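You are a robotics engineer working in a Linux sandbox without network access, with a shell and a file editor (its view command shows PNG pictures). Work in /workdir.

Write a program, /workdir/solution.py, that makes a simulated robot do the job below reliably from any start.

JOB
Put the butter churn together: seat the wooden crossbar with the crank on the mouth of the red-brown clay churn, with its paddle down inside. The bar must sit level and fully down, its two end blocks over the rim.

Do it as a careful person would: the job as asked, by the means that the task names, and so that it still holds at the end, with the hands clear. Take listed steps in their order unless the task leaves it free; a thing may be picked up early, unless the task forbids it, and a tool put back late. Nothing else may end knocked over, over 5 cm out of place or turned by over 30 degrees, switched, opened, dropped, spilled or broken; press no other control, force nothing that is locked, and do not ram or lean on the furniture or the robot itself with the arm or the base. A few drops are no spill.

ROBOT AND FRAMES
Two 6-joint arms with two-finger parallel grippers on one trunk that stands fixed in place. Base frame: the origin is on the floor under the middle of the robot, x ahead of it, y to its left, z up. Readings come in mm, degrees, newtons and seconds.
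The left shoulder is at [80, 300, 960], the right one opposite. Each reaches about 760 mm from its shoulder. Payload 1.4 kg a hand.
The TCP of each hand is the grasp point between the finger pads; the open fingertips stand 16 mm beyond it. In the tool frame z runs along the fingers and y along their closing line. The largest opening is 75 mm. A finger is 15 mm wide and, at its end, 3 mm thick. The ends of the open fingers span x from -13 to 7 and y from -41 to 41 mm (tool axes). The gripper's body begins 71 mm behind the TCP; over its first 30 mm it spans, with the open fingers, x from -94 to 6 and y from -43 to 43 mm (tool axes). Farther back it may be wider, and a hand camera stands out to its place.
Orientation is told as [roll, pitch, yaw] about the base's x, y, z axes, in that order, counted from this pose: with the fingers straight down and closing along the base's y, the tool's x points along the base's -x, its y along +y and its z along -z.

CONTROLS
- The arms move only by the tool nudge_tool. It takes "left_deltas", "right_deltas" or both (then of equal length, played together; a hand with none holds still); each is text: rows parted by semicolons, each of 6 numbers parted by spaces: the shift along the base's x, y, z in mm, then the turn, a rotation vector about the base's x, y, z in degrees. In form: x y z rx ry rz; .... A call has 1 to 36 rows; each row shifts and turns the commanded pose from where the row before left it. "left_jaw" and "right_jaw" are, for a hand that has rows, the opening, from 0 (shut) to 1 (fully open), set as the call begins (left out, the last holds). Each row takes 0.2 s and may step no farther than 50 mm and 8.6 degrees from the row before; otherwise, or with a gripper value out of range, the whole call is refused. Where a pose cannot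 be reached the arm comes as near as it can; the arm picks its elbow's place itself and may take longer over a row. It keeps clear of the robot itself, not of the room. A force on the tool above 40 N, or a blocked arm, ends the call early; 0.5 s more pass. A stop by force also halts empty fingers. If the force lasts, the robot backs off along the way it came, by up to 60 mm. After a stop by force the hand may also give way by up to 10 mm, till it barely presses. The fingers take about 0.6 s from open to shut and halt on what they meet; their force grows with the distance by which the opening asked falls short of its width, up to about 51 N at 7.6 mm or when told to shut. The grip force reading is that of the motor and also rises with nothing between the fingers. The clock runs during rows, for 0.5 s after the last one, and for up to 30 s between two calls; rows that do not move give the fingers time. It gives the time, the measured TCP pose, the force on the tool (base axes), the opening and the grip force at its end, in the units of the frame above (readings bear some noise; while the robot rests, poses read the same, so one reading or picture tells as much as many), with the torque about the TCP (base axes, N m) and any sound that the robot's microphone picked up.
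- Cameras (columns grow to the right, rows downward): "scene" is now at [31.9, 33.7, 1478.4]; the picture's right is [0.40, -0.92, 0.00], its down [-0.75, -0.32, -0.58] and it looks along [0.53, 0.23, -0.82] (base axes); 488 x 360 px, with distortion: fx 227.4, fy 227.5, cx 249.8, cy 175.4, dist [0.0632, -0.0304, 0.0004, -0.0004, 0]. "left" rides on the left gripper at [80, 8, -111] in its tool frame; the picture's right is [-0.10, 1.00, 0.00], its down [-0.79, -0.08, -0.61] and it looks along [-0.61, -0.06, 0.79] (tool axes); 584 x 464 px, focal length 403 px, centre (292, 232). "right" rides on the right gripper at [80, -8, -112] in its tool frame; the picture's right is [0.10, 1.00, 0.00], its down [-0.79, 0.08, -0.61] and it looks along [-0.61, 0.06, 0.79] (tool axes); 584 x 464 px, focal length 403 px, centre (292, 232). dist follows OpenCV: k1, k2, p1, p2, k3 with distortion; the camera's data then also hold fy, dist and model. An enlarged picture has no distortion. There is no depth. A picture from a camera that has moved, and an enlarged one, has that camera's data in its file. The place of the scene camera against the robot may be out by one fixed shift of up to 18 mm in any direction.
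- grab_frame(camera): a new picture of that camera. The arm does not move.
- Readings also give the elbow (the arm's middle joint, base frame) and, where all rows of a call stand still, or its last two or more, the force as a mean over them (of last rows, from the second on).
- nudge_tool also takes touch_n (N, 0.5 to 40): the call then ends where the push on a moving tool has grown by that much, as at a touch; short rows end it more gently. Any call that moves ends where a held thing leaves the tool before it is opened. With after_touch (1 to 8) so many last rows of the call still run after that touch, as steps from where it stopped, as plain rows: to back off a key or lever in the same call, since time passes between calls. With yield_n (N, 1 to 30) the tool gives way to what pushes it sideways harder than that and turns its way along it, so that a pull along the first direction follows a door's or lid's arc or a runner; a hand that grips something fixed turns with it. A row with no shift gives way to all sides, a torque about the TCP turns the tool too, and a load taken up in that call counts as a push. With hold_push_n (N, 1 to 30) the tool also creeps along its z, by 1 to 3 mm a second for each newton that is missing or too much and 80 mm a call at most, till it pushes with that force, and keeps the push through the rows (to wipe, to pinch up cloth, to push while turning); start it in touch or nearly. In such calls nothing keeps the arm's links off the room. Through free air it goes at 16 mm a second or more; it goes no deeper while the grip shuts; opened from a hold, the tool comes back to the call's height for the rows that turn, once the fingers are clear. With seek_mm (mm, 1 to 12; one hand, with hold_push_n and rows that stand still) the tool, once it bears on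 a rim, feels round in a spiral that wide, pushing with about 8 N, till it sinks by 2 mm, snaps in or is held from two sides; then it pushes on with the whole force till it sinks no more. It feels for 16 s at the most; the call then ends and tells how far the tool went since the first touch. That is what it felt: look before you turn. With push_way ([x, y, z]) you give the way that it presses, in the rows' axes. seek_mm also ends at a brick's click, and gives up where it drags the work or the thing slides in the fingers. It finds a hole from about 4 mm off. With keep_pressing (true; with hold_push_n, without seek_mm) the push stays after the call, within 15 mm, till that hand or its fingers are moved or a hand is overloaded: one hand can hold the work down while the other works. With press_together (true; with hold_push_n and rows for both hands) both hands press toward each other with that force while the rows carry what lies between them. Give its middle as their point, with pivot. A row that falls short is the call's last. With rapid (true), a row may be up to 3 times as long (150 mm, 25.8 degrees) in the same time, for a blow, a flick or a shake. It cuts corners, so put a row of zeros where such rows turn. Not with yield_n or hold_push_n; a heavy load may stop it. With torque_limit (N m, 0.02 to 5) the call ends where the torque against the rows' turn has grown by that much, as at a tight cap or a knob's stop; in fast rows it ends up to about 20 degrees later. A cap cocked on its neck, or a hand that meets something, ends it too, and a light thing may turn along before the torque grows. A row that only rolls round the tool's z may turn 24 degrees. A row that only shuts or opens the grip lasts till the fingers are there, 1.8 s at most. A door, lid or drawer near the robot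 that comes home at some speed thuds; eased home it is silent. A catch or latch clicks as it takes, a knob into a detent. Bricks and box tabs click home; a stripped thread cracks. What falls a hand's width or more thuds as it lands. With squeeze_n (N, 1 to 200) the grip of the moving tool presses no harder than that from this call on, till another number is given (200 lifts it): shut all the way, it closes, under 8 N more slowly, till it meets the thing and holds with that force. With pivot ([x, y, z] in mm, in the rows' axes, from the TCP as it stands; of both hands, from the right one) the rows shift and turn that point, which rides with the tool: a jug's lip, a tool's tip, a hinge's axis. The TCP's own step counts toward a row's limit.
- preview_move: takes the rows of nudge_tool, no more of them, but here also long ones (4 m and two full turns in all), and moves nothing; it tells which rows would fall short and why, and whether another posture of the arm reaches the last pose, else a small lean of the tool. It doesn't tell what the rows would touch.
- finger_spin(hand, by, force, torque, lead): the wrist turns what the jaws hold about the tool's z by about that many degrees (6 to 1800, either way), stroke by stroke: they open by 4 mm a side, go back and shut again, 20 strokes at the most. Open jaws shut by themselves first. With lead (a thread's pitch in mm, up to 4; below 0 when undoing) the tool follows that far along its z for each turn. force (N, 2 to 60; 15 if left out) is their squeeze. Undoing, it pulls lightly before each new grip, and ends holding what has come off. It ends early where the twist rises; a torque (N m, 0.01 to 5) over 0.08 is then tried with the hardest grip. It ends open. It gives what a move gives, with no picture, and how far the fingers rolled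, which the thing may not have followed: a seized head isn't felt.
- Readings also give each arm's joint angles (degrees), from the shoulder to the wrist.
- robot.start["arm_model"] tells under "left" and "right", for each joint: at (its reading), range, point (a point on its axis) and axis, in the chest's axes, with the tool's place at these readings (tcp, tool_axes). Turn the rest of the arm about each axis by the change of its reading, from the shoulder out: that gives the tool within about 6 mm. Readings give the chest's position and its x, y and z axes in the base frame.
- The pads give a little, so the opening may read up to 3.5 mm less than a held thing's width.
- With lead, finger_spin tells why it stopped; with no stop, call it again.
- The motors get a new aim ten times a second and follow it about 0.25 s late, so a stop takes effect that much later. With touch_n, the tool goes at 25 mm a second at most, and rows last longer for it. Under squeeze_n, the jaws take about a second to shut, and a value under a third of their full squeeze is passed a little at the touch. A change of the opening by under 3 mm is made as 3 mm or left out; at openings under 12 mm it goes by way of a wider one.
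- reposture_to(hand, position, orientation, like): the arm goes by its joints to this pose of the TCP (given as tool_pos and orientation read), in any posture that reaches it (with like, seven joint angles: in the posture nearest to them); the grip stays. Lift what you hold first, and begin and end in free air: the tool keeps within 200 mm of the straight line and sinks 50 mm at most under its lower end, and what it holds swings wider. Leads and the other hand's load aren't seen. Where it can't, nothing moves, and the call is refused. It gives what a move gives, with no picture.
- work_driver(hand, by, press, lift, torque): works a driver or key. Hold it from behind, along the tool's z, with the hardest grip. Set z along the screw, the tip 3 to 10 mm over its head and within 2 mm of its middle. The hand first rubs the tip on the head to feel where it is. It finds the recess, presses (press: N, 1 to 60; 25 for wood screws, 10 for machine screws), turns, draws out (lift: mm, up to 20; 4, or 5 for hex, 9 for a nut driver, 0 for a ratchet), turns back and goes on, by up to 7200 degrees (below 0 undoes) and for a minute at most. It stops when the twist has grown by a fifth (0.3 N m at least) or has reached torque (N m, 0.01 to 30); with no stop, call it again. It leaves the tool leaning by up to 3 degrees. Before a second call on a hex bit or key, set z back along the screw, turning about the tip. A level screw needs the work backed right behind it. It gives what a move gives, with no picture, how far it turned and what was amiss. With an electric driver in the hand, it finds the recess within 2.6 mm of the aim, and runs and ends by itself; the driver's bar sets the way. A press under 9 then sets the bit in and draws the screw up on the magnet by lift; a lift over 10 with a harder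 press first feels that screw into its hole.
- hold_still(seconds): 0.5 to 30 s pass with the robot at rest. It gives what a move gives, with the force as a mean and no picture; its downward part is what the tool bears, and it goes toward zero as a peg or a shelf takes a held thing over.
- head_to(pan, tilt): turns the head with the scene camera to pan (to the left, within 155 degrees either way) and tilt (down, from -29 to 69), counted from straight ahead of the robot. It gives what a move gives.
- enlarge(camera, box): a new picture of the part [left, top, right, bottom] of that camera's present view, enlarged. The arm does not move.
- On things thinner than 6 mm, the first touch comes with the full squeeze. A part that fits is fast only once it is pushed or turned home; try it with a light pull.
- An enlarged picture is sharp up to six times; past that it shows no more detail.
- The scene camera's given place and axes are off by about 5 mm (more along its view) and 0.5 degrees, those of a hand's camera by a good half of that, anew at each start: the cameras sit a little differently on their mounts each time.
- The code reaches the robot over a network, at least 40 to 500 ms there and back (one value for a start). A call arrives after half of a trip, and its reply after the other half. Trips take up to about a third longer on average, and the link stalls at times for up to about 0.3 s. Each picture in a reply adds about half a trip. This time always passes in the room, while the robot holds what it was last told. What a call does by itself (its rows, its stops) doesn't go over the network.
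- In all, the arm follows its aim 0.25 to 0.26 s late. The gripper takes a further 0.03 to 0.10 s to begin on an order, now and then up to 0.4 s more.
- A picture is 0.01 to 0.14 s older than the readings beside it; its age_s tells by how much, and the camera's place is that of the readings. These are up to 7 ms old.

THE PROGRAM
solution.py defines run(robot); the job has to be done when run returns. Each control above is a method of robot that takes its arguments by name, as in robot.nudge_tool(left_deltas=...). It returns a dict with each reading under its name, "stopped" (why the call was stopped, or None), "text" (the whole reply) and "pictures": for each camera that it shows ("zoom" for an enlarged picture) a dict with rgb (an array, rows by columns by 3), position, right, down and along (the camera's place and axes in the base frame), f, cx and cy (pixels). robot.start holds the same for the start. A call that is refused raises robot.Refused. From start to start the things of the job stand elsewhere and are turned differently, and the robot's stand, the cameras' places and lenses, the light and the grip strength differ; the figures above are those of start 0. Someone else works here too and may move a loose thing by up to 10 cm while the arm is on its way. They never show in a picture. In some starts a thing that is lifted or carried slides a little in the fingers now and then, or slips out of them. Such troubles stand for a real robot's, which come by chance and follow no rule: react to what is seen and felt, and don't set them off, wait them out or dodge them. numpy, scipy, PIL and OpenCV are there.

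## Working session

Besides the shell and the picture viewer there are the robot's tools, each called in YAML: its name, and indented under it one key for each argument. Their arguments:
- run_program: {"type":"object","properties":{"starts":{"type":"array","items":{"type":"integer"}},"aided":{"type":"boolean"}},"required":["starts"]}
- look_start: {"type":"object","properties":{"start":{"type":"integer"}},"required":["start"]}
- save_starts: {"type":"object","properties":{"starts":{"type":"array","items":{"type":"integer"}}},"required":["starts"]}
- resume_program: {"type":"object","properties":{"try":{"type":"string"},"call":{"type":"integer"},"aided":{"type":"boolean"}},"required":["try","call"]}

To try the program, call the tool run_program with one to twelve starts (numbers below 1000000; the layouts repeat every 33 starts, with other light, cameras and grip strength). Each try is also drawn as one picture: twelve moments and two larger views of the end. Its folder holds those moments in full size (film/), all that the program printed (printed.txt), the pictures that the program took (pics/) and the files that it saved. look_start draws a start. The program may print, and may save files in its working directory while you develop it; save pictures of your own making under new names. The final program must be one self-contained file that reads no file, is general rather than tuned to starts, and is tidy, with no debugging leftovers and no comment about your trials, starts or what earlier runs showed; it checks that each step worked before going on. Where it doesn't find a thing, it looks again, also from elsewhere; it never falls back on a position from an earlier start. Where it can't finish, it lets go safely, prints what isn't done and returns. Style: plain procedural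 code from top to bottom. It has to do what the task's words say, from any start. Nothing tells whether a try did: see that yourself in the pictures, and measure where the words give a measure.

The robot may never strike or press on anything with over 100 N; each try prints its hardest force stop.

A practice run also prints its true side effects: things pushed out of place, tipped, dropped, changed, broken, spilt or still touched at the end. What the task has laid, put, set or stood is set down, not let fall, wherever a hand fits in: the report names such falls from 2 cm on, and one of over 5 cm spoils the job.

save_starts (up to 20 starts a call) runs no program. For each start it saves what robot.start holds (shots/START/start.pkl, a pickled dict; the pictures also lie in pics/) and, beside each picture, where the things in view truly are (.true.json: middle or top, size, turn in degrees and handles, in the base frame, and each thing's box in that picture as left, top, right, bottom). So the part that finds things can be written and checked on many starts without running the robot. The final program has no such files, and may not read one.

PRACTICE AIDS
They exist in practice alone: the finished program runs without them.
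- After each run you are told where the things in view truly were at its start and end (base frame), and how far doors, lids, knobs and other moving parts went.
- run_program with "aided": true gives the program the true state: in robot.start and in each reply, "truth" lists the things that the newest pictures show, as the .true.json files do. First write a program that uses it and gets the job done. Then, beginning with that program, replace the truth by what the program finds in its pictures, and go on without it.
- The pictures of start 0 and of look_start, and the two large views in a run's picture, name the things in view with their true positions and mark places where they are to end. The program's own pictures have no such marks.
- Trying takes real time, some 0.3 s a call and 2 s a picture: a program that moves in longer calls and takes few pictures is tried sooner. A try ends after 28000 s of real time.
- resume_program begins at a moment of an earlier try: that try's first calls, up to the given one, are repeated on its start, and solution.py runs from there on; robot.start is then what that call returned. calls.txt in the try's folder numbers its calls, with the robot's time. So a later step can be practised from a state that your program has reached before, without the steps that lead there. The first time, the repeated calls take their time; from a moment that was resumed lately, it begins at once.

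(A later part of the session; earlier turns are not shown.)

View /workdir/pics/a.png

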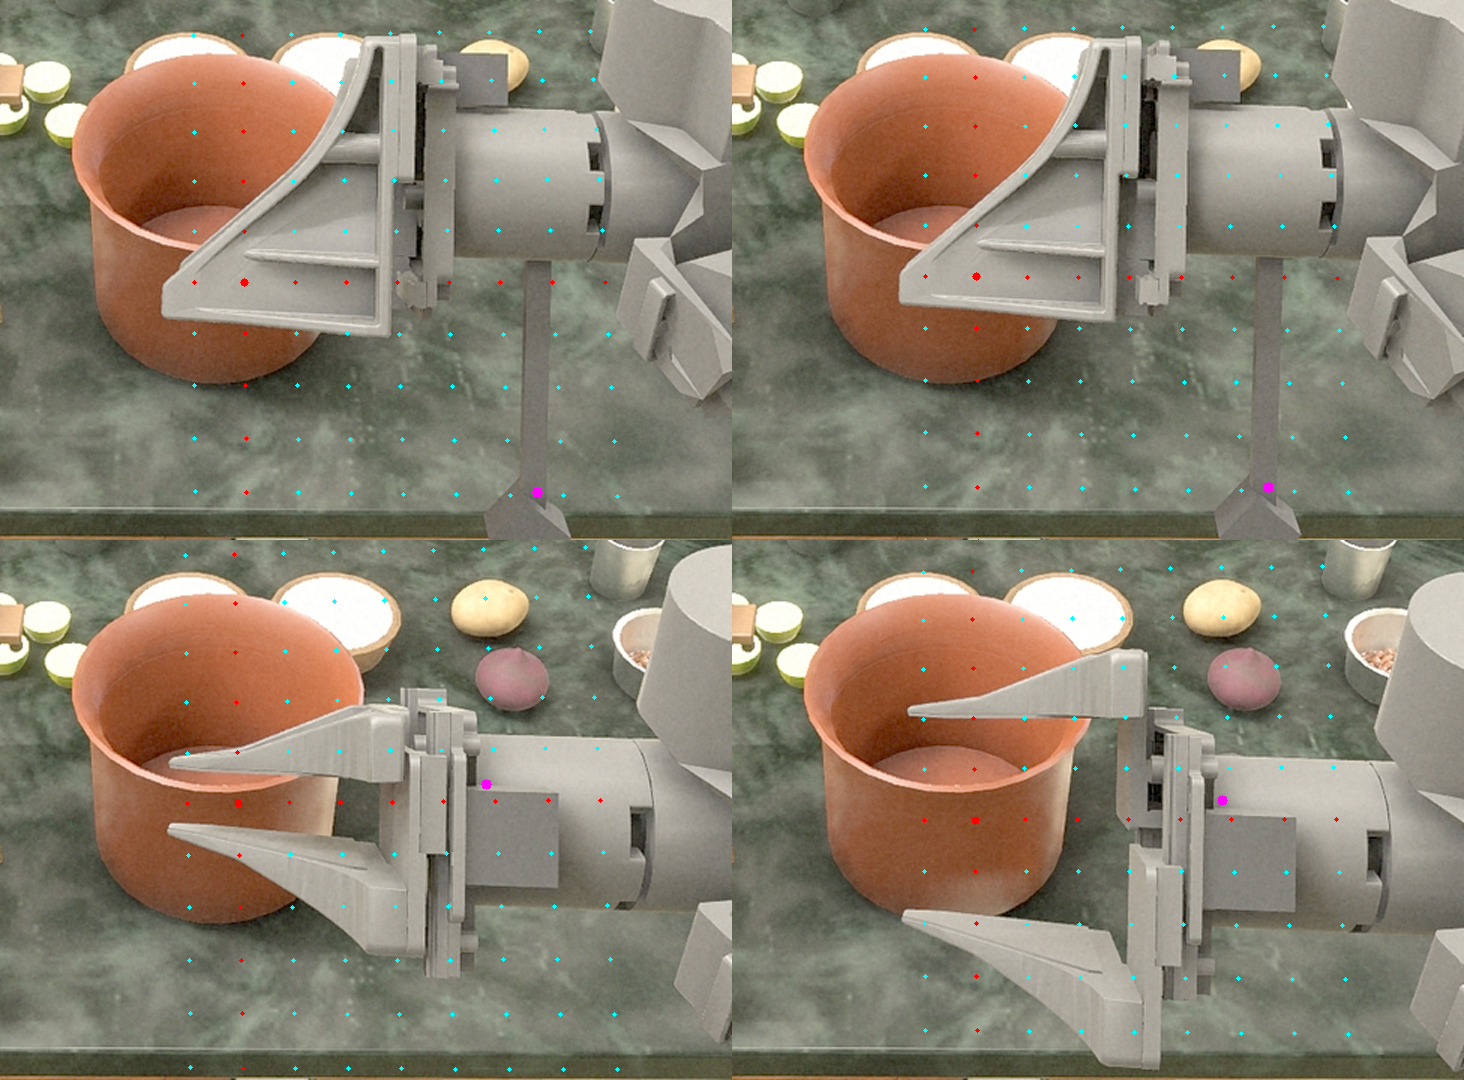

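```bash
cd /workdir; cat > dev/vis0.py <<'EOF'
import numpy as np, cv2
from scipy.spatial.transform import Rotation
def turn(v): return Rotation.from_rotvec(v,degrees=True).as_matrix()
def block(x0,x1,hw,z0,z1,r=1.5):
    return np.array([[x,y,z] for x in (x0+r,x1-r) for y in (-hw+r,hw-r) for z in (z0+r,z1-r)],float), r
def drum(x,y,r0,z0,z1,r1=None,n=16):
    a=np.arange(n)*2*np.pi/n; r1=r0 if r1 is None else r1
    return np.vstack([np.c_[x+r*np.cos(a),y+r*np.sin(a),np.full(n,z)] for r,z in ((r0,z0),(r1,z1))]),0.
DB=dict(a1=76,L=110,w1=13,hw=52,t=10,zb=0,px=98,py=44,pr=5,hr=11.5,hz0=24,hz1=72,hx=60,sr=5,pl=32,pt=3,pz=-103,bev=1.5,pgz=-20,foot=-138)
def bar_model(D):
    b=D['bev']
    P=[(*block(-D['a1']-2,D['a1']+2,D['w1'],0,D['t'],b),False,'wood')]
    for s in(1,-1):
        P.append((*block(*sorted((s*D['a1'],s*D['L'])),D['hw'],D['zb'],D['t'],b),False,'wood'))
        for u in (1,-1): P.append((*drum(s*D['px'],u*D['py'],D['pr'],D['pgz'],0),False,'wood'))
    P.append((*drum(D['hx'],0,D['hr'],D['hz0'],D['hz1']),True,'wood'))
    P.append((*drum(0,0,11,10,22),True,None)); P.append((*block(0,62,5,12,22,4),True,None))
    P.append((*drum(0,0,D['sr'],D['foot'],-5),True,'pale'))
    P.append((*block(-D['pl'],D['pl'],D['pt'],D['foot'],D['pz'],1),True,'pale')); P.append((*block(-D['pt'],D['pt'],D['pl'],D['foot'],D['pz'],1),True,'pale'))
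    return P
DC=dict(r0=78,r1=84,z1=10,r2=85,z2=125,r3=95,z3=150,r4=92,z4=153)
def churn_model(D):
    o=-153
    return [(np.vstack([drum(0,0,D['r0'],o,o+D['z1'],D['r1'],48)[0],drum(0,0,D['r2'],o+D['z2'],o+D['z2'],n=48)[0][:48]]),0.,False,'clay'),
            (np.vstack([drum(0,0,D['r2'],o+D['z2'],o+D['z3'],D['r3'],48)[0],drum(0,0,D['r4'],o+D['z4'],0,n=48)[0][:48]]),0.,False,'clay')]
def cam_axes(pic): return np.array([pic['right'],pic['down'],pic['along']],float)
def project(pic,X):
    c=(np.asarray(X,float)-pic['position'])@cam_axes(pic).T
    return c[...,:2]/c[...,2:]*pic['f']+[pic['cx'],pic['cy']], c[...,2]
def outline(pic,model,pose,spacing=5):
    R,t,crank=pose; Rc=R@turn([0,0,crank]); A=cam_axes(pic)
    hulls=[];S=[]
    for k,(V,r,onc,mat) in enumerate(model):
        X=V@(Rc if onc else R).T+t; uv,z=project(pic,X)
        if z.min()<8: continue
        i=cv2.convexHull(uv.astype(np.float32),returnPoints=False)[:,0]; j=np.roll(i,-1)
        e=uv[j]-uv[i]; L=np.linalg.norm(e,axis=1)+1e-9; n=np.c_[e[:,1],-e[:,0]]/L[:,None]
        hulls.append((k,n,(n*uv[i]).sum(1)+r*pic['f']/z[i]))
        if mat is None: continue
        cum=np.r_[0,np.cumsum(L)]; s=np.arange(spacing/2,min(cum[-1],4000),spacing); m=np.searchsorted(cum,s)-1
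        a=(s-cum[m])/L[m]; a=a*z[i[m]]/(a*z[i[m]]+(1-a)*z[j[m]])
        P=X[i[m]]+a[:,None]*(X[j[m]]-X[i[m]])
        N=np.c_[n[m],-(n[m]*(uv[i[m]]-[pic['cx'],pic['cy']])).sum(1)/pic['f']]@A; N/=np.linalg.norm(N,axis=1)[:,None]
        S.append((P+r*N,n[m],np.full(len(s),k)))
    P,n,k=(np.concatenate(x) for x in zip(*S)); uv,z=project(pic,P)
    H,W=pic['rgb'].shape[:2]; ok=(uv>3).all(1)&(uv[:,0]<W-4)&(uv[:,1]<H-4)
    for kk,hn,hd in hulls: ok&=(k==kk)|((uv+2*n)@hn.T-hd).max(1).__gt__(0)
    return P[ok],uv[ok],n[ok],k[ok]
def draw(pic,items,scale=2):
    im=cv2.resize((255*(pic['rgb']/255.)**0.7).astype(np.uint8),None,fx=scale,fy=scale,interpolation=cv2.INTER_CUBIC)
    for model,pose,col in items:
        for u,v in outline(pic,model,pose,4)[1]: cv2.circle(im,(int(u*scale),int(v*scale)),1,col,-1)
    return im
EOF
cat > dev/data.py <<'EOF'
import pickle,glob,numpy as np
def load(pattern='/workdir/runs/00[67]_start*/explore.pkl'):
    out=[]
    for f in sorted(glob.glob(pattern),key=lambda f:int(f.split('start')[1].split('/')[0])):
        s=int(f.split('start')[1].split('/')[0]); T={}
        for tag,r,st in pickle.load(open(f,'rb')):
            for t in r['truth']: T[t['name']]=t
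            k,p=list(r['pictures'].items())[0]
            out.append(dict(start=s,tag=tag,cam=k,pic=p,truth=dict(T),state=st))
    return out
EOF
cat > dev/t1.py <<'EOF'
import sys; sys.path.insert(0,'/workdir/dev')
from vis0 import *; from data import load
from PIL import Image
D=load(); ims=[]
B=bar_model(DB); C=churn_model(DC)
for d in [d for d in D if d['start']==0 and d['tag'] in('bar','churn','pre50','end')][:3]+[d for d in D if d['start']==0 and d['tag']=='end']:
    T=d['truth']; b=T['churn crossbar']; c=T['butter churn']
    im=draw(d['pic'],[(B,(turn([0,0,b['yaw']]),np.array(b['centre'])+[0,0,5],0),(0,255,255)),(C,(np.eye(3),np.r_[c['centre'][:2],953],0),(0,255,0))],1.5)
    ims.append(cv2.resize(im,(732,540)))
Image.fromarray(np.vstack([np.hstack(ims[:2]),np.hstack(ims[2:])])).save('pics/a.png')
EOF
python3 dev/t1.py
```

```text
(no output)
```

View /workdir/pics/a.png

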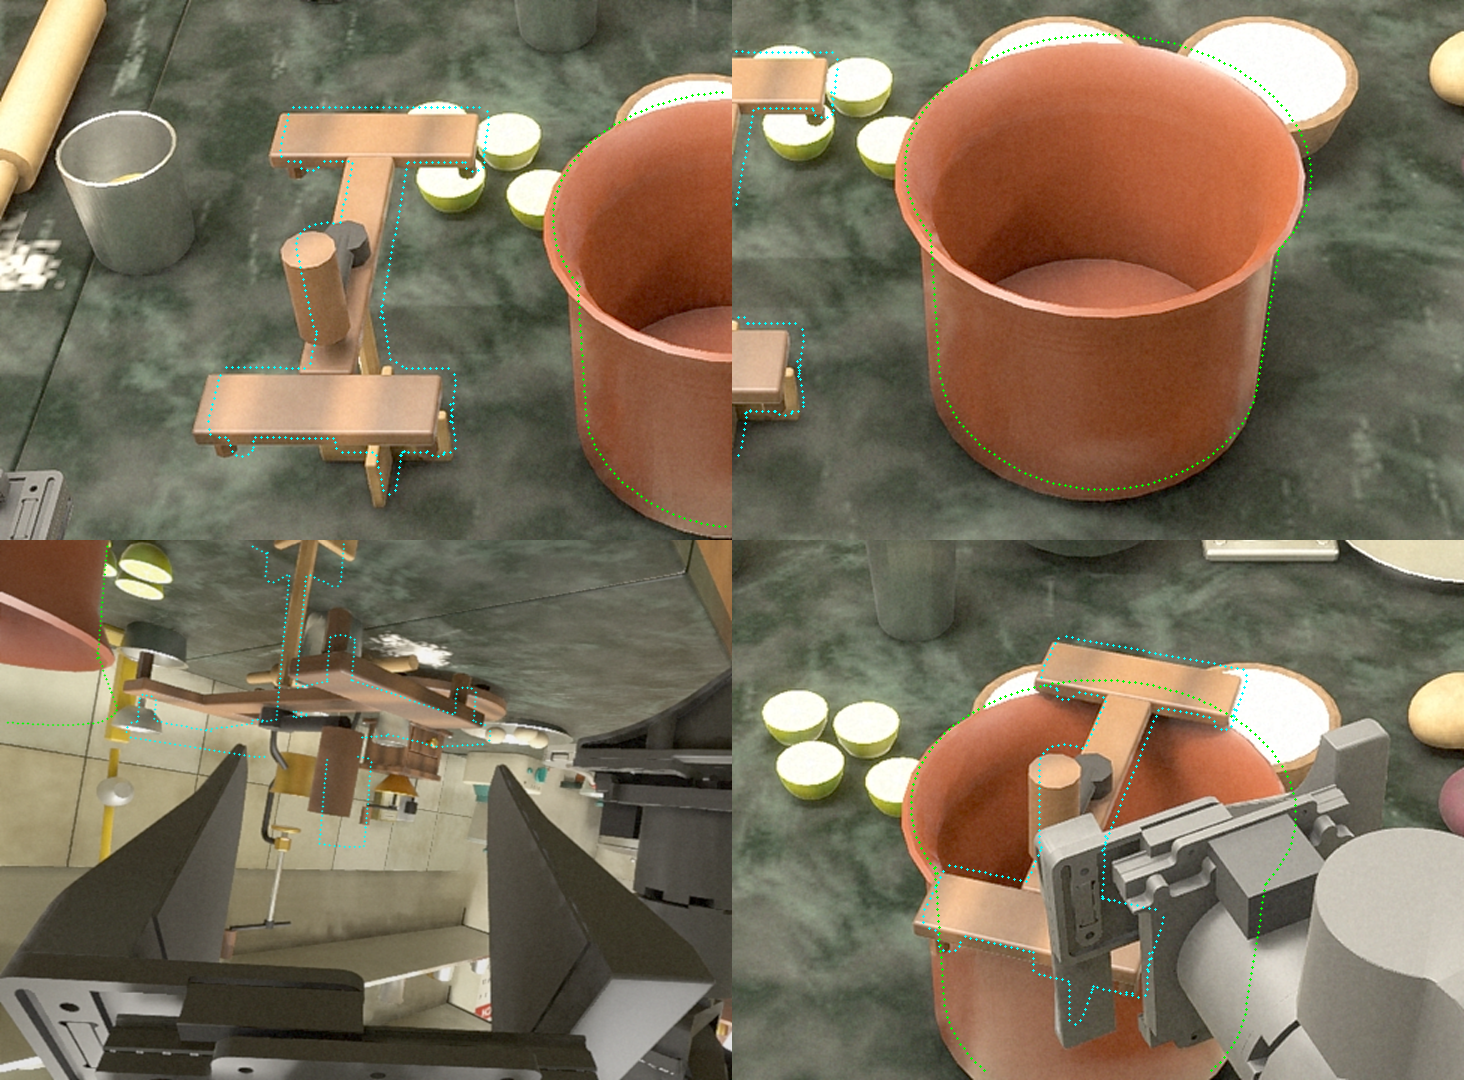

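```bash
cd /workdir; cat > dev/t2.py <<'EOF'
import sys; sys.path.insert(0,'/workdir/dev')
from vis0 import *; from data import load
D=load()
def feat(rgb):
    f=np.log(cv2.GaussianBlur(rgb.astype(np.float32),(0,0),1.0)+6); return f[...,0]-f[...,1], f[...,1]-f[...,2], f.mean(2)
H={}
for cam in('zoom','hand'):
    h=np.zeros((100,100))
    tiles=[]
    for s in range(14):
        hs=np.zeros((100,100))
        for d in D:
            if d['start']==s and (d['cam']=='zoom')==(cam=='zoom') and d['cam']!='scene' and d['tag'] in('bar','churn','end','pre65','pre','pre35','over'):
                a,b,l=feat(d['pic']['rgb']); hs+=np.histogram2d(b.ravel(),a.ravel(),100,[[-.4,1.6],[-.4,1.6]])[0]
        t=cv2.applyColorMap((np.clip(np.log(hs+1)/9,0,1)*255).astype(np.uint8),cv2.COLORMAP_TURBO); t=cv2.resize(t,None,fx=2,fy=2,interpolation=0)
        for k in (40,90,140): t[k,::3]=255; t[::3,k]=255
        tiles.append(t)
    H[cam]=np.vstack([np.hstack(tiles[:7]),np.hstack(tiles[7:])])
cv2.imwrite('pics/a.png',np.vstack(list(H.values())))
EOF
python3 dev/t2.py
```

```text
(no output)
```

View /workdir/pics/a.png

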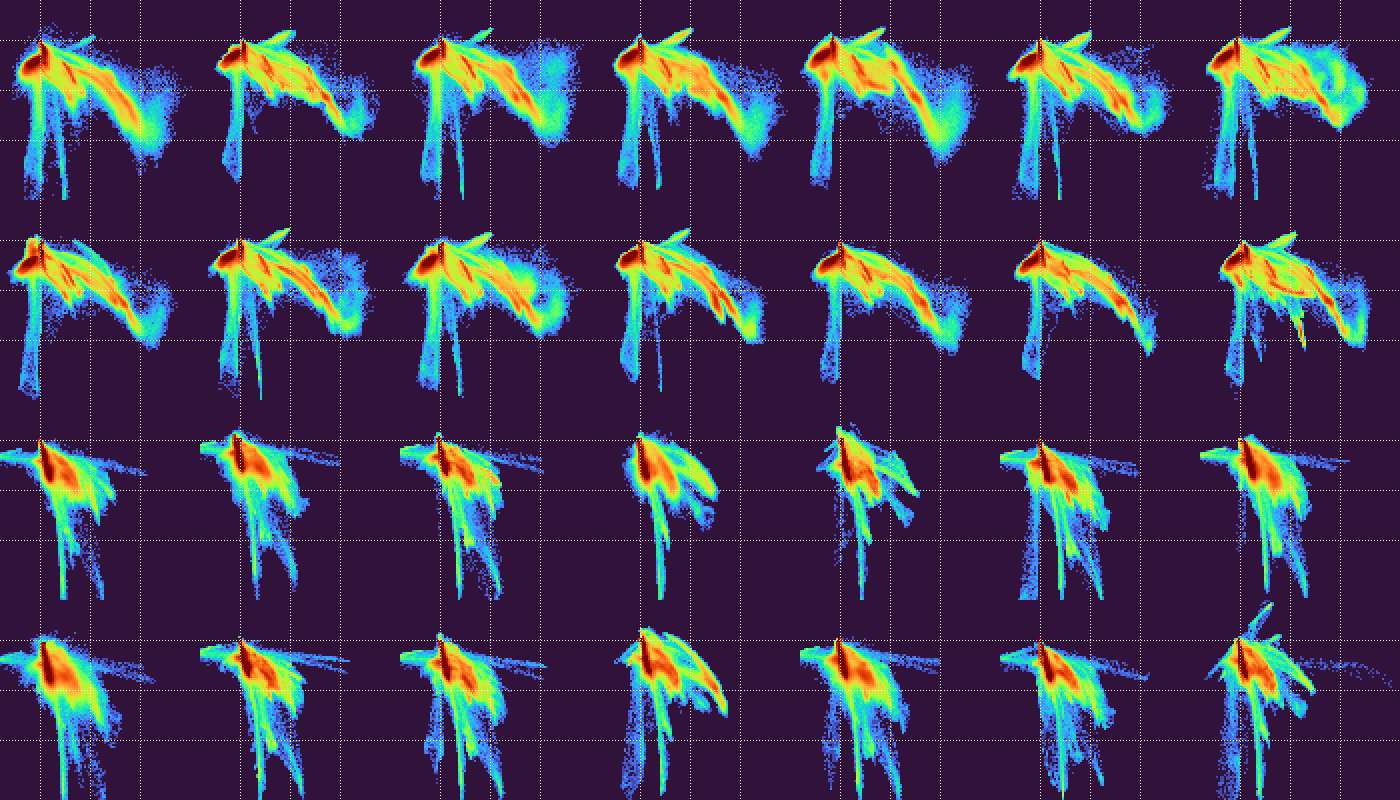

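```bash
cd /workdir; cat >> dev/vis0.py <<'EOF'
def ramp(x,lo,hi): return np.clip((x-lo)/(hi-lo),0,1)
def prepare(pic):
    if 'wood' in pic: return pic
    pic=dict(pic); rgb=pic['rgb'].astype(np.float32)
    lg=np.log(cv2.GaussianBlur(rgb,(0,0),1.0)+6); red=lg[...,0]-lg[...,1]; yel=lg[...,1]-lg[...,2]; c=red-.6*yel
    pic['wood']=ramp(red,.07,.17)*ramp(c,.36,.26)*ramp(yel-2*red,.32,.17)*ramp(yel,.0,.08)
    pic['pale']=pic['wood']
    pic['clay']=ramp(c,.18,.30)*ramp(yel-red,.2,0)*ramp(yel,0,.1)
    pic['smooth']=cv2.GaussianBlur(rgb,(0,0),0.7)
    return pic
def sample(img,uv):
    s=uv.shape[:-1]; m=uv.reshape(s[0],-1,2).astype(np.float32)
    return cv2.remap(img,m,None,cv2.INTER_LINEAR,borderMode=cv2.BORDER_REPLICATE).reshape(s+img.shape[2:])
def edges(pic,mat,uv,n,reach):
    s=np.arange(-reach-4,reach+4.01,.5); tg=np.c_[-n[:,1],n[:,0]]
    g=uv[:,None,None]+s[None,:,None,None]*n[:,None,None]+np.array([-1.5,0,1.5])[None,None,:,None]*tg[:,None,None]
    col=sample(pic['smooth'],g).mean(2); m=sample(pic[mat],g).mean(2)
    step=np.linalg.norm(col[:,10:-6]-col[:,6:-10],axis=2); level=(col[:,10:-6]+col[:,6:-10]).mean(2)/2
    inner=(m[:,:-16]+m[:,2:-14]+m[:,4:-12])/3; outer=(m[:,16:]+m[:,14:-2]+m[:,12:-4])/3
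    s=s[8:-8]; rel=step/(level+25)
    q=np.minimum(rel/.25,1)*(.8+.2*np.minimum(rel,1))*np.minimum(inner*1.5,1)*(1-.75*outer)
    peak=np.zeros_like(q,bool); peak[:,1:-1]=(step[:,1:-1]>=step[:,:-2])&(step[:,1:-1]>step[:,2:])
    q=q*peak; i=np.clip((q*np.exp(-.5*(s/reach)**2)).argmax(1),1,len(s)-2); r=np.arange(len(i))
    a,b,c=step[r,i-1],step[r,i],step[r,i+1]
    return s[i]+.25*np.clip((c-a)/np.maximum(2*b-a-c,1e-3),-1,1), q[r,i]
def refine(pic,model,mat,pose,free,reaches=(8,5,5,3,3,2,2),spacing=4):
    """free: prior sigma for 3 turns (deg), 3 shifts (mm), crank (deg)."""
    R,t,crank=pose; onc=np.array([m[2] for m in model]); A=cam_axes(pic); total=np.zeros(7); W=np.diag(1/np.maximum(free,1e-4)**2)
    for reach in reaches:
        P,uv,n,k=outline(pic,model,(R,t,crank),spacing)
        if len(P)<10: return (R,t,crank),0,0,None
        d,q=edges(pic,mat,uv,n,reach); z=(P-pic['position'])@A[2]
        N=np.c_[n*pic['f'],-(n*(uv-[pic['cx'],pic['cy']])).sum(1)]@A/z[:,None]
        Jr=np.cross(P-t,N)*np.pi/180; J=np.c_[Jr,N,(Jr@R[:,2])*onc[k]]
        x=np.zeros(7)
        for c in (1.,.6,.4,.3):
            w=q/(1+((d-J@x)/(c*reach))**2)**2
            H=J.T@(J*w[:,None])+W; x=np.linalg.solve(H,J.T@(w*d)-W@total)
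        total+=x; R=turn(x[:3])@R; t=t+x[3:6]; crank+=x[6]
    good=np.minimum(q/.5,1)*np.exp(-.5*((d-J@x)/.8)**2)
    return (R,t,crank),good.sum()*spacing,good.mean(),np.sqrt(np.diag(np.linalg.inv(H)))
def search(pic,model,mat,poses,radius,keep=4,shrink=3):
    m=cv2.resize(cv2.GaussianBlur(pic[mat],(0,0),shrink*.5),None,fx=1/shrink,fy=1/shrink,interpolation=cv2.INTER_AREA)
    m=cv2.GaussianBlur(m,(0,0),.8); r=int(radius/shrink)+1
    G=np.pad(np.stack([cv2.Sobel(m,-1,1,0),cv2.Sobel(m,-1,0,1)]),((0,0),(r+1,r+1),(r+1,r+1)))
    win=np.lib.stride_tricks.sliding_window_view(G,(2*r+1,2*r+1),axis=(1,2)); out=[]
    for R,t,crank in poses:
        P,uv,n,k=outline(pic,model,(R,t,crank),3*shrink)
        if len(P)<5: continue
        u,v=((uv+.5)/shrink+1).astype(int).T
        sc=-np.einsum('nc,cnij->ij',n.astype(np.float32),win[:,v,u])
        i,j=np.unravel_index(sc.argmax(),sc.shape); z=project(pic,P)[1].mean()
        out.append((sc[i,j],(R,t,crank),np.array([j-r,i-r])*shrink,uv.mean(0),z))
    out.sort(key=lambda o:-o[0]); res=[]
    for sc,(R,t,crank),d,mid,z in out[:keep]:
        ray=lambda uv:np.r_[(uv-[pic['cx'],pic['cy']])/pic['f'],1]@cam_axes(pic)
        res.append((R,t+(ray(mid+d)-ray(mid))*z,crank))
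    return res
EOF
cat > dev/t3.py <<'EOF'
import sys,time; sys.path.insert(0,'/workdir/dev')
from vis0 import *; from data import load
import pickle
D=load(); B=bar_model(DB); C=churn_model(DC); fits=[]
for d in D:
    if d['tag'] not in('bar','far','pre50','pre65','pre','pre35','at','shut'): continue
    pic=prepare(d['pic']); b=d['truth']['churn crossbar']; t=np.array(b['centre'])+[0,0,5]; R=turn([0,0,b['yaw']]); t0=time.time()
    if d['cam']=='zoom': hyp=[(R,t,0)]; rad=50
    else:
        rad=90; rng=np.random.default_rng(0); hyp=[(turn(rng.normal(0,2.5,3))@R,t+rng.normal(0,7,3),0) for _ in range(40)]
    c=[refine(pic,B,'wood',p,np.array([8,8,8,30,30,30,3.])) for p in search(pic,B,'wood',hyp,rad)]
    p,n,fr,sd=max(c,key=lambda c:c[1])
    fits.append((d,p,n,fr))
    if d['start'] in(0,5,9): print(d['start'],d['tag'],d['cam'],(p[1]-t).round(1),Rotation.from_matrix(p[0]@R.T).as_rotvec(degrees=True).round(1),round(p[2],1),int(n),round(fr,2),round(time.time()-t0,2))
pickle.dump(fits,open('dev/fits.pkl','wb'))
from PIL import Image
ims=[cv2.resize(draw(d['pic'],[(B,p,(0,255,255))],2),(780,600),interpolation=cv2.INTER_AREA) for d,p,n,fr in fits if d['start']==9 and (d['tag'] in('pre50','pre','at') or d['tag']=='bar')]
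Image.fromarray(np.vstack([np.hstack(ims[:2]),np.hstack([ims[2],ims[4]])])).save('pics/a.png')
EOF
python3 dev/t3.py
```

```text
0 bar zoom [-5.1  5.   1.1] [ 0.   0.3 -0.2] -0.6 698 0.65 0.03
0 far right [  0.4   3.4 -27.6] [1.6 5.3 1. ] -0.4 574 0.63 0.15
0 pre50 right [  7.3   1.2 -21.8] [ 2.1  5.  -0.3] -2.0 735 0.61 0.18
0 pre65 right [  6.4   4.7 -19. ] [2.2 5.1 0.9] -1.9 890 0.67 0.2
0 pre right [  7.9  11.8 -15.1] [2.1 4.1 2. ] 0.1 544 0.76 0.18
0 bar zoom [ 3.7  8.3 -7.2] [-0.6 -0.6 -0.5] 0.9 595 0.55 0.03
0 pre35 right [  8.    9.9 -13.7] [1.7 4.8 0.7] 1.1 571 0.6 0.2
0 at right [  9.4   9.3 -10.7] [1.9 3.6 3. ] 0.5 564 0.46 0.25
0 shut right [  6.1   4.5 -12.7] [-0.2  2.  -0.8] -1.3 608 0.45 0.24
0 shut zoom [-4.8  3.7  3.9] [-3.1 -0.6  0.2] -1.6 382 0.35 0.03
5 bar zoom [  3.1 -13.3  -7.4] [-0.1  0.3 -0.3] -0.6 713 0.69 0.03
5 far right [-3.   7.3 58.2] [ 4.3 -3.8  0.6] -0.2 593 0.64 0.16
5 pre50 right [-5.6  9.  43.9] [ 3.3 -1.7  0.2] -1.1 569 0.4 0.19
5 pre65 right [-3.6 11.4 43.5] [ 4.8 -4.2  0.5] -2.0 862 0.54 0.19
5 pre right [-9.4  9.5 43.4] [ 5.  -2.7 -1.7] 0.2 728 0.54 0.2
5 bar zoom [  2.5 -13.5  -6.8] [-0.   0.5 -0.2] -0.8 566 0.55 0.03
5 pre35 right [-10.4   7.3  36.8] [ 5.2 -0.2 -1.5] 2.4 537 0.36 0.22
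5 at right [-11.1   6.5  32.5] [1.7 1.9 0.3] 4.9 486 0.27 0.26
5 shut right [-14.2   5.8  32.6] [ 1.4 -1.9  1.2] 0.5 565 0.26 0.26
5 shut zoom [  3.3 -13.   -7.8] [-1.  -0.4 -0.2] 2.1 555 0.48 0.03
9 bar zoom [20.4 -0.7  6.5] [ 0.5 -0.4 -0.3] -0.5 723 0.68 0.03
9 far right [-6.7 13.2 24.5] [ 0.4 -2.4  2.5] -1.0 655 0.67 0.15
9 pre50 right [-5.7 11.2 18.4] [ 0.8 -2.1  2.1] -1.3 690 0.52 0.17
9 pre65 right [-1.6 11.9 19.5] [ 0.7 -2.6  2.2] -2.1 1112 0.72 0.19
9 pre right [-2.9  7.7 20.6] [ 1.  -2.4 -0.8] -0.4 825 0.61 0.2
9 bar zoom [20.5 -0.7  6.5] [ 0.5 -0.4 -0.3] -0.6 547 0.52 0.03
9 pre35 right [-4.4  5.7 19.4] [ 1.5 -2.6 -0.2] -1.5 918 0.6 0.21
9 at right [-4.6  4.4 16.3] [ 1.4 -1.1 -0.6] -1.9 598 0.34 0.25
9 shut right [-5.6  5.6 17.8] [ 1.9 -1.6  0.4] 4.3 978 0.56 0.24
9 shut zoom [19.3 -1.5  7.1] [ 0.9  0.6 -0.2] 5.5 584 0.55 0.03
```

View /workdir/pics/a.png

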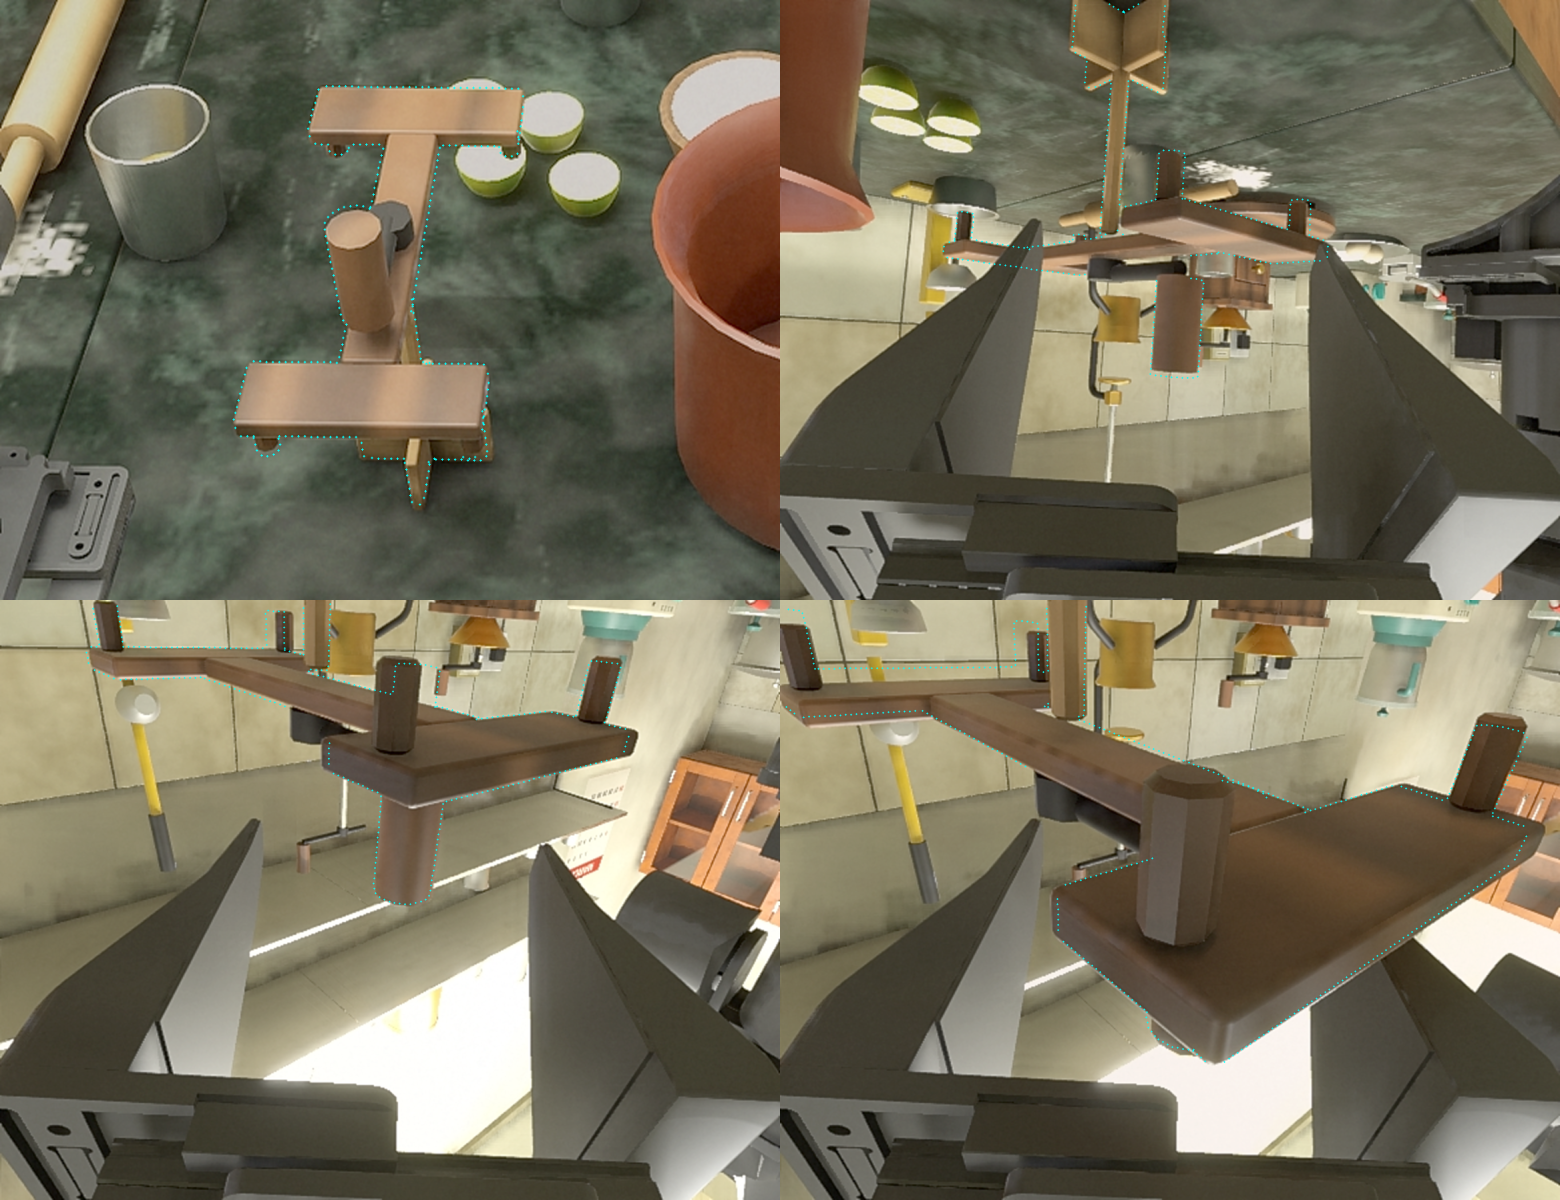

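```bash
cd /workdir; cat > dev/t4.py <<'EOF'
import sys,time; sys.path.insert(0,'/workdir/dev')
from vis0 import *; from data import load
import pickle
def shape_fit(items,make,Dm,names,mat,free,its=8):
    for it in range(its):
        M=make(Dm); Ms=[make({**Dm,k:Dm[k]+.2}) for k in names]; onc=np.array([m[2] for m in M])
        Hs=np.eye(len(names))*.5; gs=np.zeros(len(names)); frs=[]
        reach=5 if it<3 else 3
        for item in items:
            pic=item[0]; item[1],_,fr,_=refine(pic,M,mat,item[1],free,(reach,3,2)); R,t,cr=item[1]; frs.append(fr)
            P,uv,n,k=outline(pic,M,item[1],3); d,q=edges(pic,mat,uv,n,reach); A=cam_axes(pic); z=(P-pic['position'])@A[2]
            N=np.c_[n*pic['f'],-(n*(uv-[pic['cx'],pic['cy']])).sum(1)]@A/z[:,None]
            Jr=np.cross(P-t,N)*np.pi/180; J=np.c_[Jr,N,(Jr@R[:,2])*onc[k]]; Js=np.zeros((len(P),len(names)))
            for kk in set(k):
                s=k==kk; Nl=N[s]@(R@turn([0,0,cr]) if onc[kk] else R); sup=lambda m:(Nl@m[kk][0].T).max(1)+m[kk][1]*np.linalg.norm(Nl,axis=1)
                for j,m in enumerate(Ms): Js[s,j]=(sup(m)-sup(M))/.2
            w=q/(1+(d/(reach*.5))**2)**2
            Hp=J.T@(J*w[:,None])+np.diag(1/np.maximum(free,1e-4)**2); Hx=J.T@(Js*w[:,None]); Hi=np.linalg.inv(Hp)
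            Hs+=Js.T@(Js*w[:,None])-Hx.T@Hi@Hx; gs+=Js.T@(w*d)-Hx.T@Hi@(J.T@(w*d))
        x=np.linalg.solve(Hs,gs)
        for k,v in zip(names,x): Dm[k]+=float(np.clip(v*1.3,-2,2))
    print(np.mean(frs),{k:round(v,1) for k,v in Dm.items()})
fits=pickle.load(open('dev/fits.pkl','rb'))
for name,sel in (('hand',lambda d:d['cam']!='zoom' and d['tag'] in('far','pre50','pre65','pre','pre35')),('zoom',lambda d:d['cam']=='zoom' and d['tag']=='bar')):
    items=[[prepare(d['pic']),p] for d,p,n,fr in fits if sel(d) and fr>.5]; print(name,len(items))
    Dm=dict(DB); shape_fit(items,bar_model,Dm,[k for k in DB if k not in('L','t','zb')],'wood',np.array([8,8,8,30,30,30,3.]),10)
D=load(); C=churn_model(DC); items=[]; seen=set()
for d in D:
    if d['tag']=='churn' and d['start'] not in seen:
        seen.add(d['start']); pic=prepare(d['pic']); t=np.r_[d['truth']['butter churn']['centre'][:2],953]
        p=search(pic,C,'clay',[(np.eye(3),t,0)],50)[0]; p,n,fr,sd=refine(pic,C,'clay',p,np.array([.5,.5,0,30,30,30,0])); items.append([pic,p])
Dm=dict(DC); shape_fit(items,churn_model,Dm,['r0','r1','r2','z2','z3','r4'],'clay',np.array([.5,.5,0,30,30,30,0]),10)
from PIL import Image
Image.fromarray(np.hstack([draw(pic,[(churn_model(Dm),p,(0,255,0))],2)[:,130:-130] for pic,p in items[:2]])).save('pics/a.png')
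EOF
python3 dev/t4.py
```

```text
hand 67
0.7648231239399597 {'a1': 74.0, 'L': 110, 'w1': 12.4, 'hw': 52.4, 't': 10, 'zb': 0, 'px': 94.6, 'py': 45.0, 'pr': 4.7, 'hr': 11.1, 'hz0': 23.4, 'hz1': 70.1, 'hx': 59.8, 'sr': 5.0, 'pl': 34.8, 'pt': 2.8, 'pz': -102.8, 'bev': 4.6, 'pgz': -20.0, 'foot': -137.9}
zoom 26
0.8029609116241191 {'a1': 74.9, 'L': 110, 'w1': 12.2, 'hw': 52.1, 't': 10, 'zb': 0, 'px': 95.2, 'py': 45.1, 'pr': 4.7, 'hr': 11.5, 'hz0': 23.5, 'hz1': 71.5, 'hx': 61.1, 'sr': 5.1, 'pl': 35.0, 'pt': 3.0, 'pz': -104.1, 'bev': 2.8, 'pgz': -19.2, 'foot': -138.7}
0.7601090374855285 {'r0': 77.7, 'r1': 84.7, 'z1': 10, 'r2': 85.6, 'z2': 125.0, 'r3': 95, 'z3': 150.6, 'r4': 92.5, 'z4': 153}
```

View /workdir/pics/a.png

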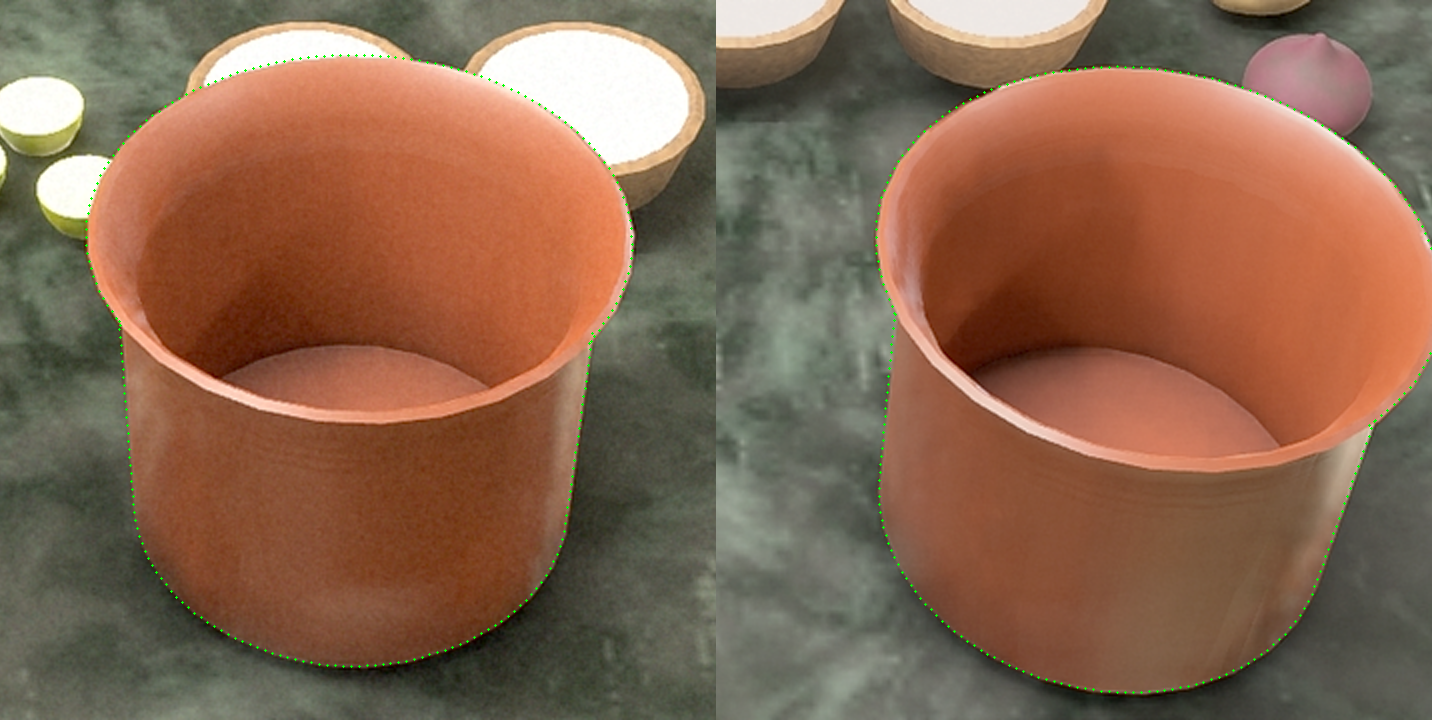

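```bash
cd /workdir; python3 - <<'EOF'
s=open('dev/vis0.py').read()
s=s.replace("D['w1'],0,D['t'],b)","D['w1'],D['zm'],D['t'],b)").replace("D['pgz'],0),False","D['pgz'],4),False")
s=s.replace("DB=dict(a1=76,L=110,w1=13,hw=52,t=10,zb=0,px=98,py=44,pr=5,hr=11.5,hz0=24,hz1=72,hx=60,sr=5,pl=32,pt=3,pz=-103,bev=1.5,pgz=-20,foot=-138)","DB=dict(a1=75,L=110,w1=12,hw=52,t=10,zb=1.5,zm=1.5,px=95,py=45,pr=4.7,hr=11.2,hz0=24,hz1=71,hx=60,sr=5,pl=35,pt=3,pz=-103,bev=1.5,pgz=-20,foot=-138)")
s=s.replace("DC=dict(r0=78,r1=84,z1=10,r2=85,z2=125,r3=95,z3=150,r4=92,z4=153)","DC=dict(r0=77.7,r1=84.7,z1=10,r2=85.6,z2=125,r3=95,z3=150.6,r4=92.5,z4=153)")
open('dev/vis0.py','w').write(s)
EOF
python3 dev/t3.py >/dev/null; python3 dev/t4.py
```

```text
hand 68
0.7771506209468193 {'a1': 76.0, 'L': 110, 'w1': 11.6, 'hw': 51.8, 't': 10, 'zb': 1.5, 'zm': 1.6, 'px': 95.4, 'py': 45.2, 'pr': 4.8, 'hr': 11.1, 'hz0': 24.3, 'hz1': 71.2, 'hx': 60.7, 'sr': 5.1, 'pl': 35.0, 'pt': 2.9, 'pz': -102.7, 'bev': 0.8, 'pgz': -19.2, 'foot': -137.9}
zoom 28
0.7877474619110719 {'a1': 76.0, 'L': 110, 'w1': 12.0, 'hw': 52.0, 't': 10, 'zb': 1.5, 'zm': 2.5, 'px': 95.7, 'py': 45.4, 'pr': 4.8, 'hr': 11.5, 'hz0': 24.8, 'hz1': 72.9, 'hx': 61.9, 'sr': 5.0, 'pl': 35.1, 'pt': 3.0, 'pz': -103.8, 'bev': 0.3, 'pgz': -18.5, 'foot': -138.6}
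0.7529104706693195 {'r0': 77.4, 'r1': 84.5, 'z1': 10, 'r2': 85.8, 'z2': 125.0, 'r3': 95, 'z3': 150.5, 'r4': 92.8, 'z4': 153}
```

```bash
cd /workdir; python3 - <<'EOF'
s=open('dev/vis0.py').read()
s=s.replace("DB=dict(a1=75,L=110,w1=12,hw=52,t=10,zb=1.5,zm=1.5,px=95,py=45,pr=4.7,hr=11.2,hz0=24,hz1=71,hx=60,sr=5,pl=35,pt=3,pz=-103,bev=1.5,pgz=-20,foot=-138)","DB=dict(a1=76,L=110,w1=12,hw=52,t=8,zb=0,zm=0,px=95.4,py=45.2,pr=4.8,hr=11.2,hz0=22,hz1=70,hx=60.3,sr=5,pl=35,pt=3,pz=-105,bev=1,pgz=-21.5,foot=-140)")
s=s.replace("drum(0,0,11,10,22)","drum(0,0,11,8,20)").replace("block(0,62,5,12,22,4)","block(0,62,5,10,20,4)")
s=s.replace("    pic['smooth']=","    pic['pot']=np.maximum(pic['clay'],.6*pic['wood'])\n    pic['smooth']=")
open('dev/vis0.py','w').write(s)
EOF
cat > dev/t5.py <<'EOF'
import sys,time; sys.path.insert(0,'/workdir/dev')
from vis0 import *; from data import load
D=load(); B=bar_model(DB); C=churn_model(DC); TOP=B[:-3]; rng=np.random.default_rng(0)
E={}
for s in range(14):
    ds=[d for d in D if d['start']==s and d['cam']=='zoom']
    d=[d for d in ds if d['tag']=='churn'][0]; pic=prepare(d['pic']); ct=np.r_[d['truth']['butter churn']['centre'][:2],953]
    p=search(pic,C,'clay',[(np.eye(3),ct,0)],50)[0]; c,n,fr,sd=refine(pic,C,'pot',p,np.array([.5,.5,0,30,30,30,0])); off=c[1]-ct
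    line=f'{s:2d} off {off.round(1)} fr {fr:.2f} |'
    for d in ds:
        if d['tag'] not in('bar','over','z1033','z978','z958','z948','end'): continue
        if d['tag']=='bar' and d is not ds[0]: continue
        pic=prepare(d['pic']); b=d['truth']['churn crossbar']; t=np.array(b['centre'])+[0,0,7]; R=turn([0,0,b['yaw']])
        M=B if d['tag'] in('bar','over','z1033') else TOP
        hyp=[(turn(rng.normal(0,2,3))@R,t+off+rng.normal(0,4,3),0) for _ in range(20)]
        cs=[refine(pic,M,'wood',p,np.array([5,5,5,15,15,15,3.])) for p in search(pic,M,'wood',hyp,15)]
        p,n,fr,sd=max(cs,key=lambda c:c[1]); e=p[1]-7*p[0][:,2]-off-b['centre']; tilt=np.degrees(np.arccos(p[0][2,2]))
        c2=refine(pic,C,'pot',c,np.array([0,0,0,30,30,30,0]))
        E.setdefault(d['tag'],[]).append(np.r_[e,tilt-b['tilt'],n,fr,sd[3],c2[0][1]-c[1],c2[2]])
    print(line)
np.set_printoptions(precision=1,suppress=True,linewidth=150)
for k,v in E.items():
    v=np.array(v); v[:,5]*=100; v[:,10]*=100; print(k,'\n mean',v.mean(0),'\n sd  ',v.std(0),'\n max ',np.abs(v).max(0),'min n,fr',v[:,4:6].min(0),v[:,10].min())
EOF
python3 dev/t5.py
```

```text
 0 off [-7.3  4.6  1.9] fr 0.92 |
 1 off [ -9.6 -14.   -4.4] fr 0.93 |
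 2 off [-7.3 -4.  -8.9] fr 0.92 |
 3 off [2.3 3.  6.6] fr 0.90 |
 4 off [-9.9  7.1  1.3] fr 0.95 |
 5 off [  1.7 -13.5  -8. ] fr 0.92 |
 6 off [6.7 2.4 4.7] fr 0.93 |
 7 off [ -5.8 -15.5  -6.4] fr 0.95 |
 8 off [-5.2 -3.3 -6.9] fr 0.91 |
 9 off [18.3 -1.3  4.7] fr 0.87 |
10 off [15.3  4.2 -1.1] fr 0.87 |
11 off [-14.5   2.7   2.6] fr 0.86 |
12 off [ 6.2 -9.7  6.7] fr 0.81 |
13 off [ 9.  -5.3  3.4] fr 0.95 |
bar 
 mean [  2.    0.4  -1.    0.4 887.3  80.7   0.8   0.5   0.   -0.6  59.5] 
 sd   [ 1.1  0.2  1.3  0.2 35.   2.1  0.1  1.   0.1  1.  44.4] 
 max  [  3.6   0.9   3.9   0.8 959.8  84.6   0.9   3.5   0.2   3.6  95. ] min n,fr [802.4  75.1] 0.0
over 
 mean [  0.7   0.   -0.1  -0.1 500.8  50.9   1.5  -0.3   0.2   0.2  80.8] 
 sd   [ 1.4  0.7  0.9  0.3 84.1  8.8  0.4  0.2  0.1  0.2  4.8] 
 max  [  2.8   1.6   2.    0.6 637.9  65.1   2.2   0.8   0.4   0.6  87.1] min n,fr [380.9  39.3] 68.7379984417686
z1033 
 mean [  0.5  -0.4  -0.4  -0.1 481.2  44.7   1.4   0.3  -0.1  -0.2  59.4] 
 sd   [  2.5   0.7   2.3   0.3 105.8   8.3   0.8   1.8   0.4   1.5   9.9] 
 max  [  5.5   1.5   6.    0.8 642.1  59.8   4.1   6.9   1.4   5.7  75.6] min n,fr [311.1  31.5] 41.61019573920316
z978 
 mean [ -0.    0.    0.3  -0.1 440.5  41.8   2.2  -0.3   0.    0.3  52.7] 
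 sd   [ 1.3  0.5  1.2  0.5 53.   4.8  0.5  0.4  0.1  0.4  8.5] 
 max  [  3.1   1.4   3.2   0.8 532.7  53.1   3.7   0.8   0.2   1.   66. ] min n,fr [359.6  35. ] 36.84269223989357
z958 
 mean [  1.   -0.2  -0.5  -0.1 425.6  41.3   2.4  -0.1   0.    0.1  51.2] 
 sd   [ 1.7  0.5  1.3  0.4 55.9  5.3  0.6  0.9  0.1  0.9  6.2] 
 max  [  3.1   1.2   3.    0.7 513.5  52.    4.2   2.8   0.2   2.7  61. ] min n,fr [306.1  30.7] 35.848140923214345
z948 
 mean [  0.9  -0.2  -0.7  -0.  430.6  41.9   2.5  -0.1   0.   -0.   51.6] 
 sd   [ 1.6  0.4  1.5  0.4 43.3  4.2  0.5  0.5  0.1  0.5  4.2] 
 max  [  4.1   0.9   2.9   0.7 484.1  50.    4.1   0.9   0.2   0.9  58.5] min n,fr [330.6  33.1] 44.7890141266323
end 
 mean [  1.3  -0.3  -1.1   0.4 586.5  57.1   1.8  -0.    0.   -0.   60.8] 
 sd   [ 1.8  0.4  1.4  0.3 47.8  4.4  0.3  0.4  0.1  0.3  4.5] 
 max  [  5.2   1.1   4.1   0.9 666.9  62.4   2.6   0.8   0.2   0.7  71.2] min n,fr [495.6  49.7] 52.44103861052557
```

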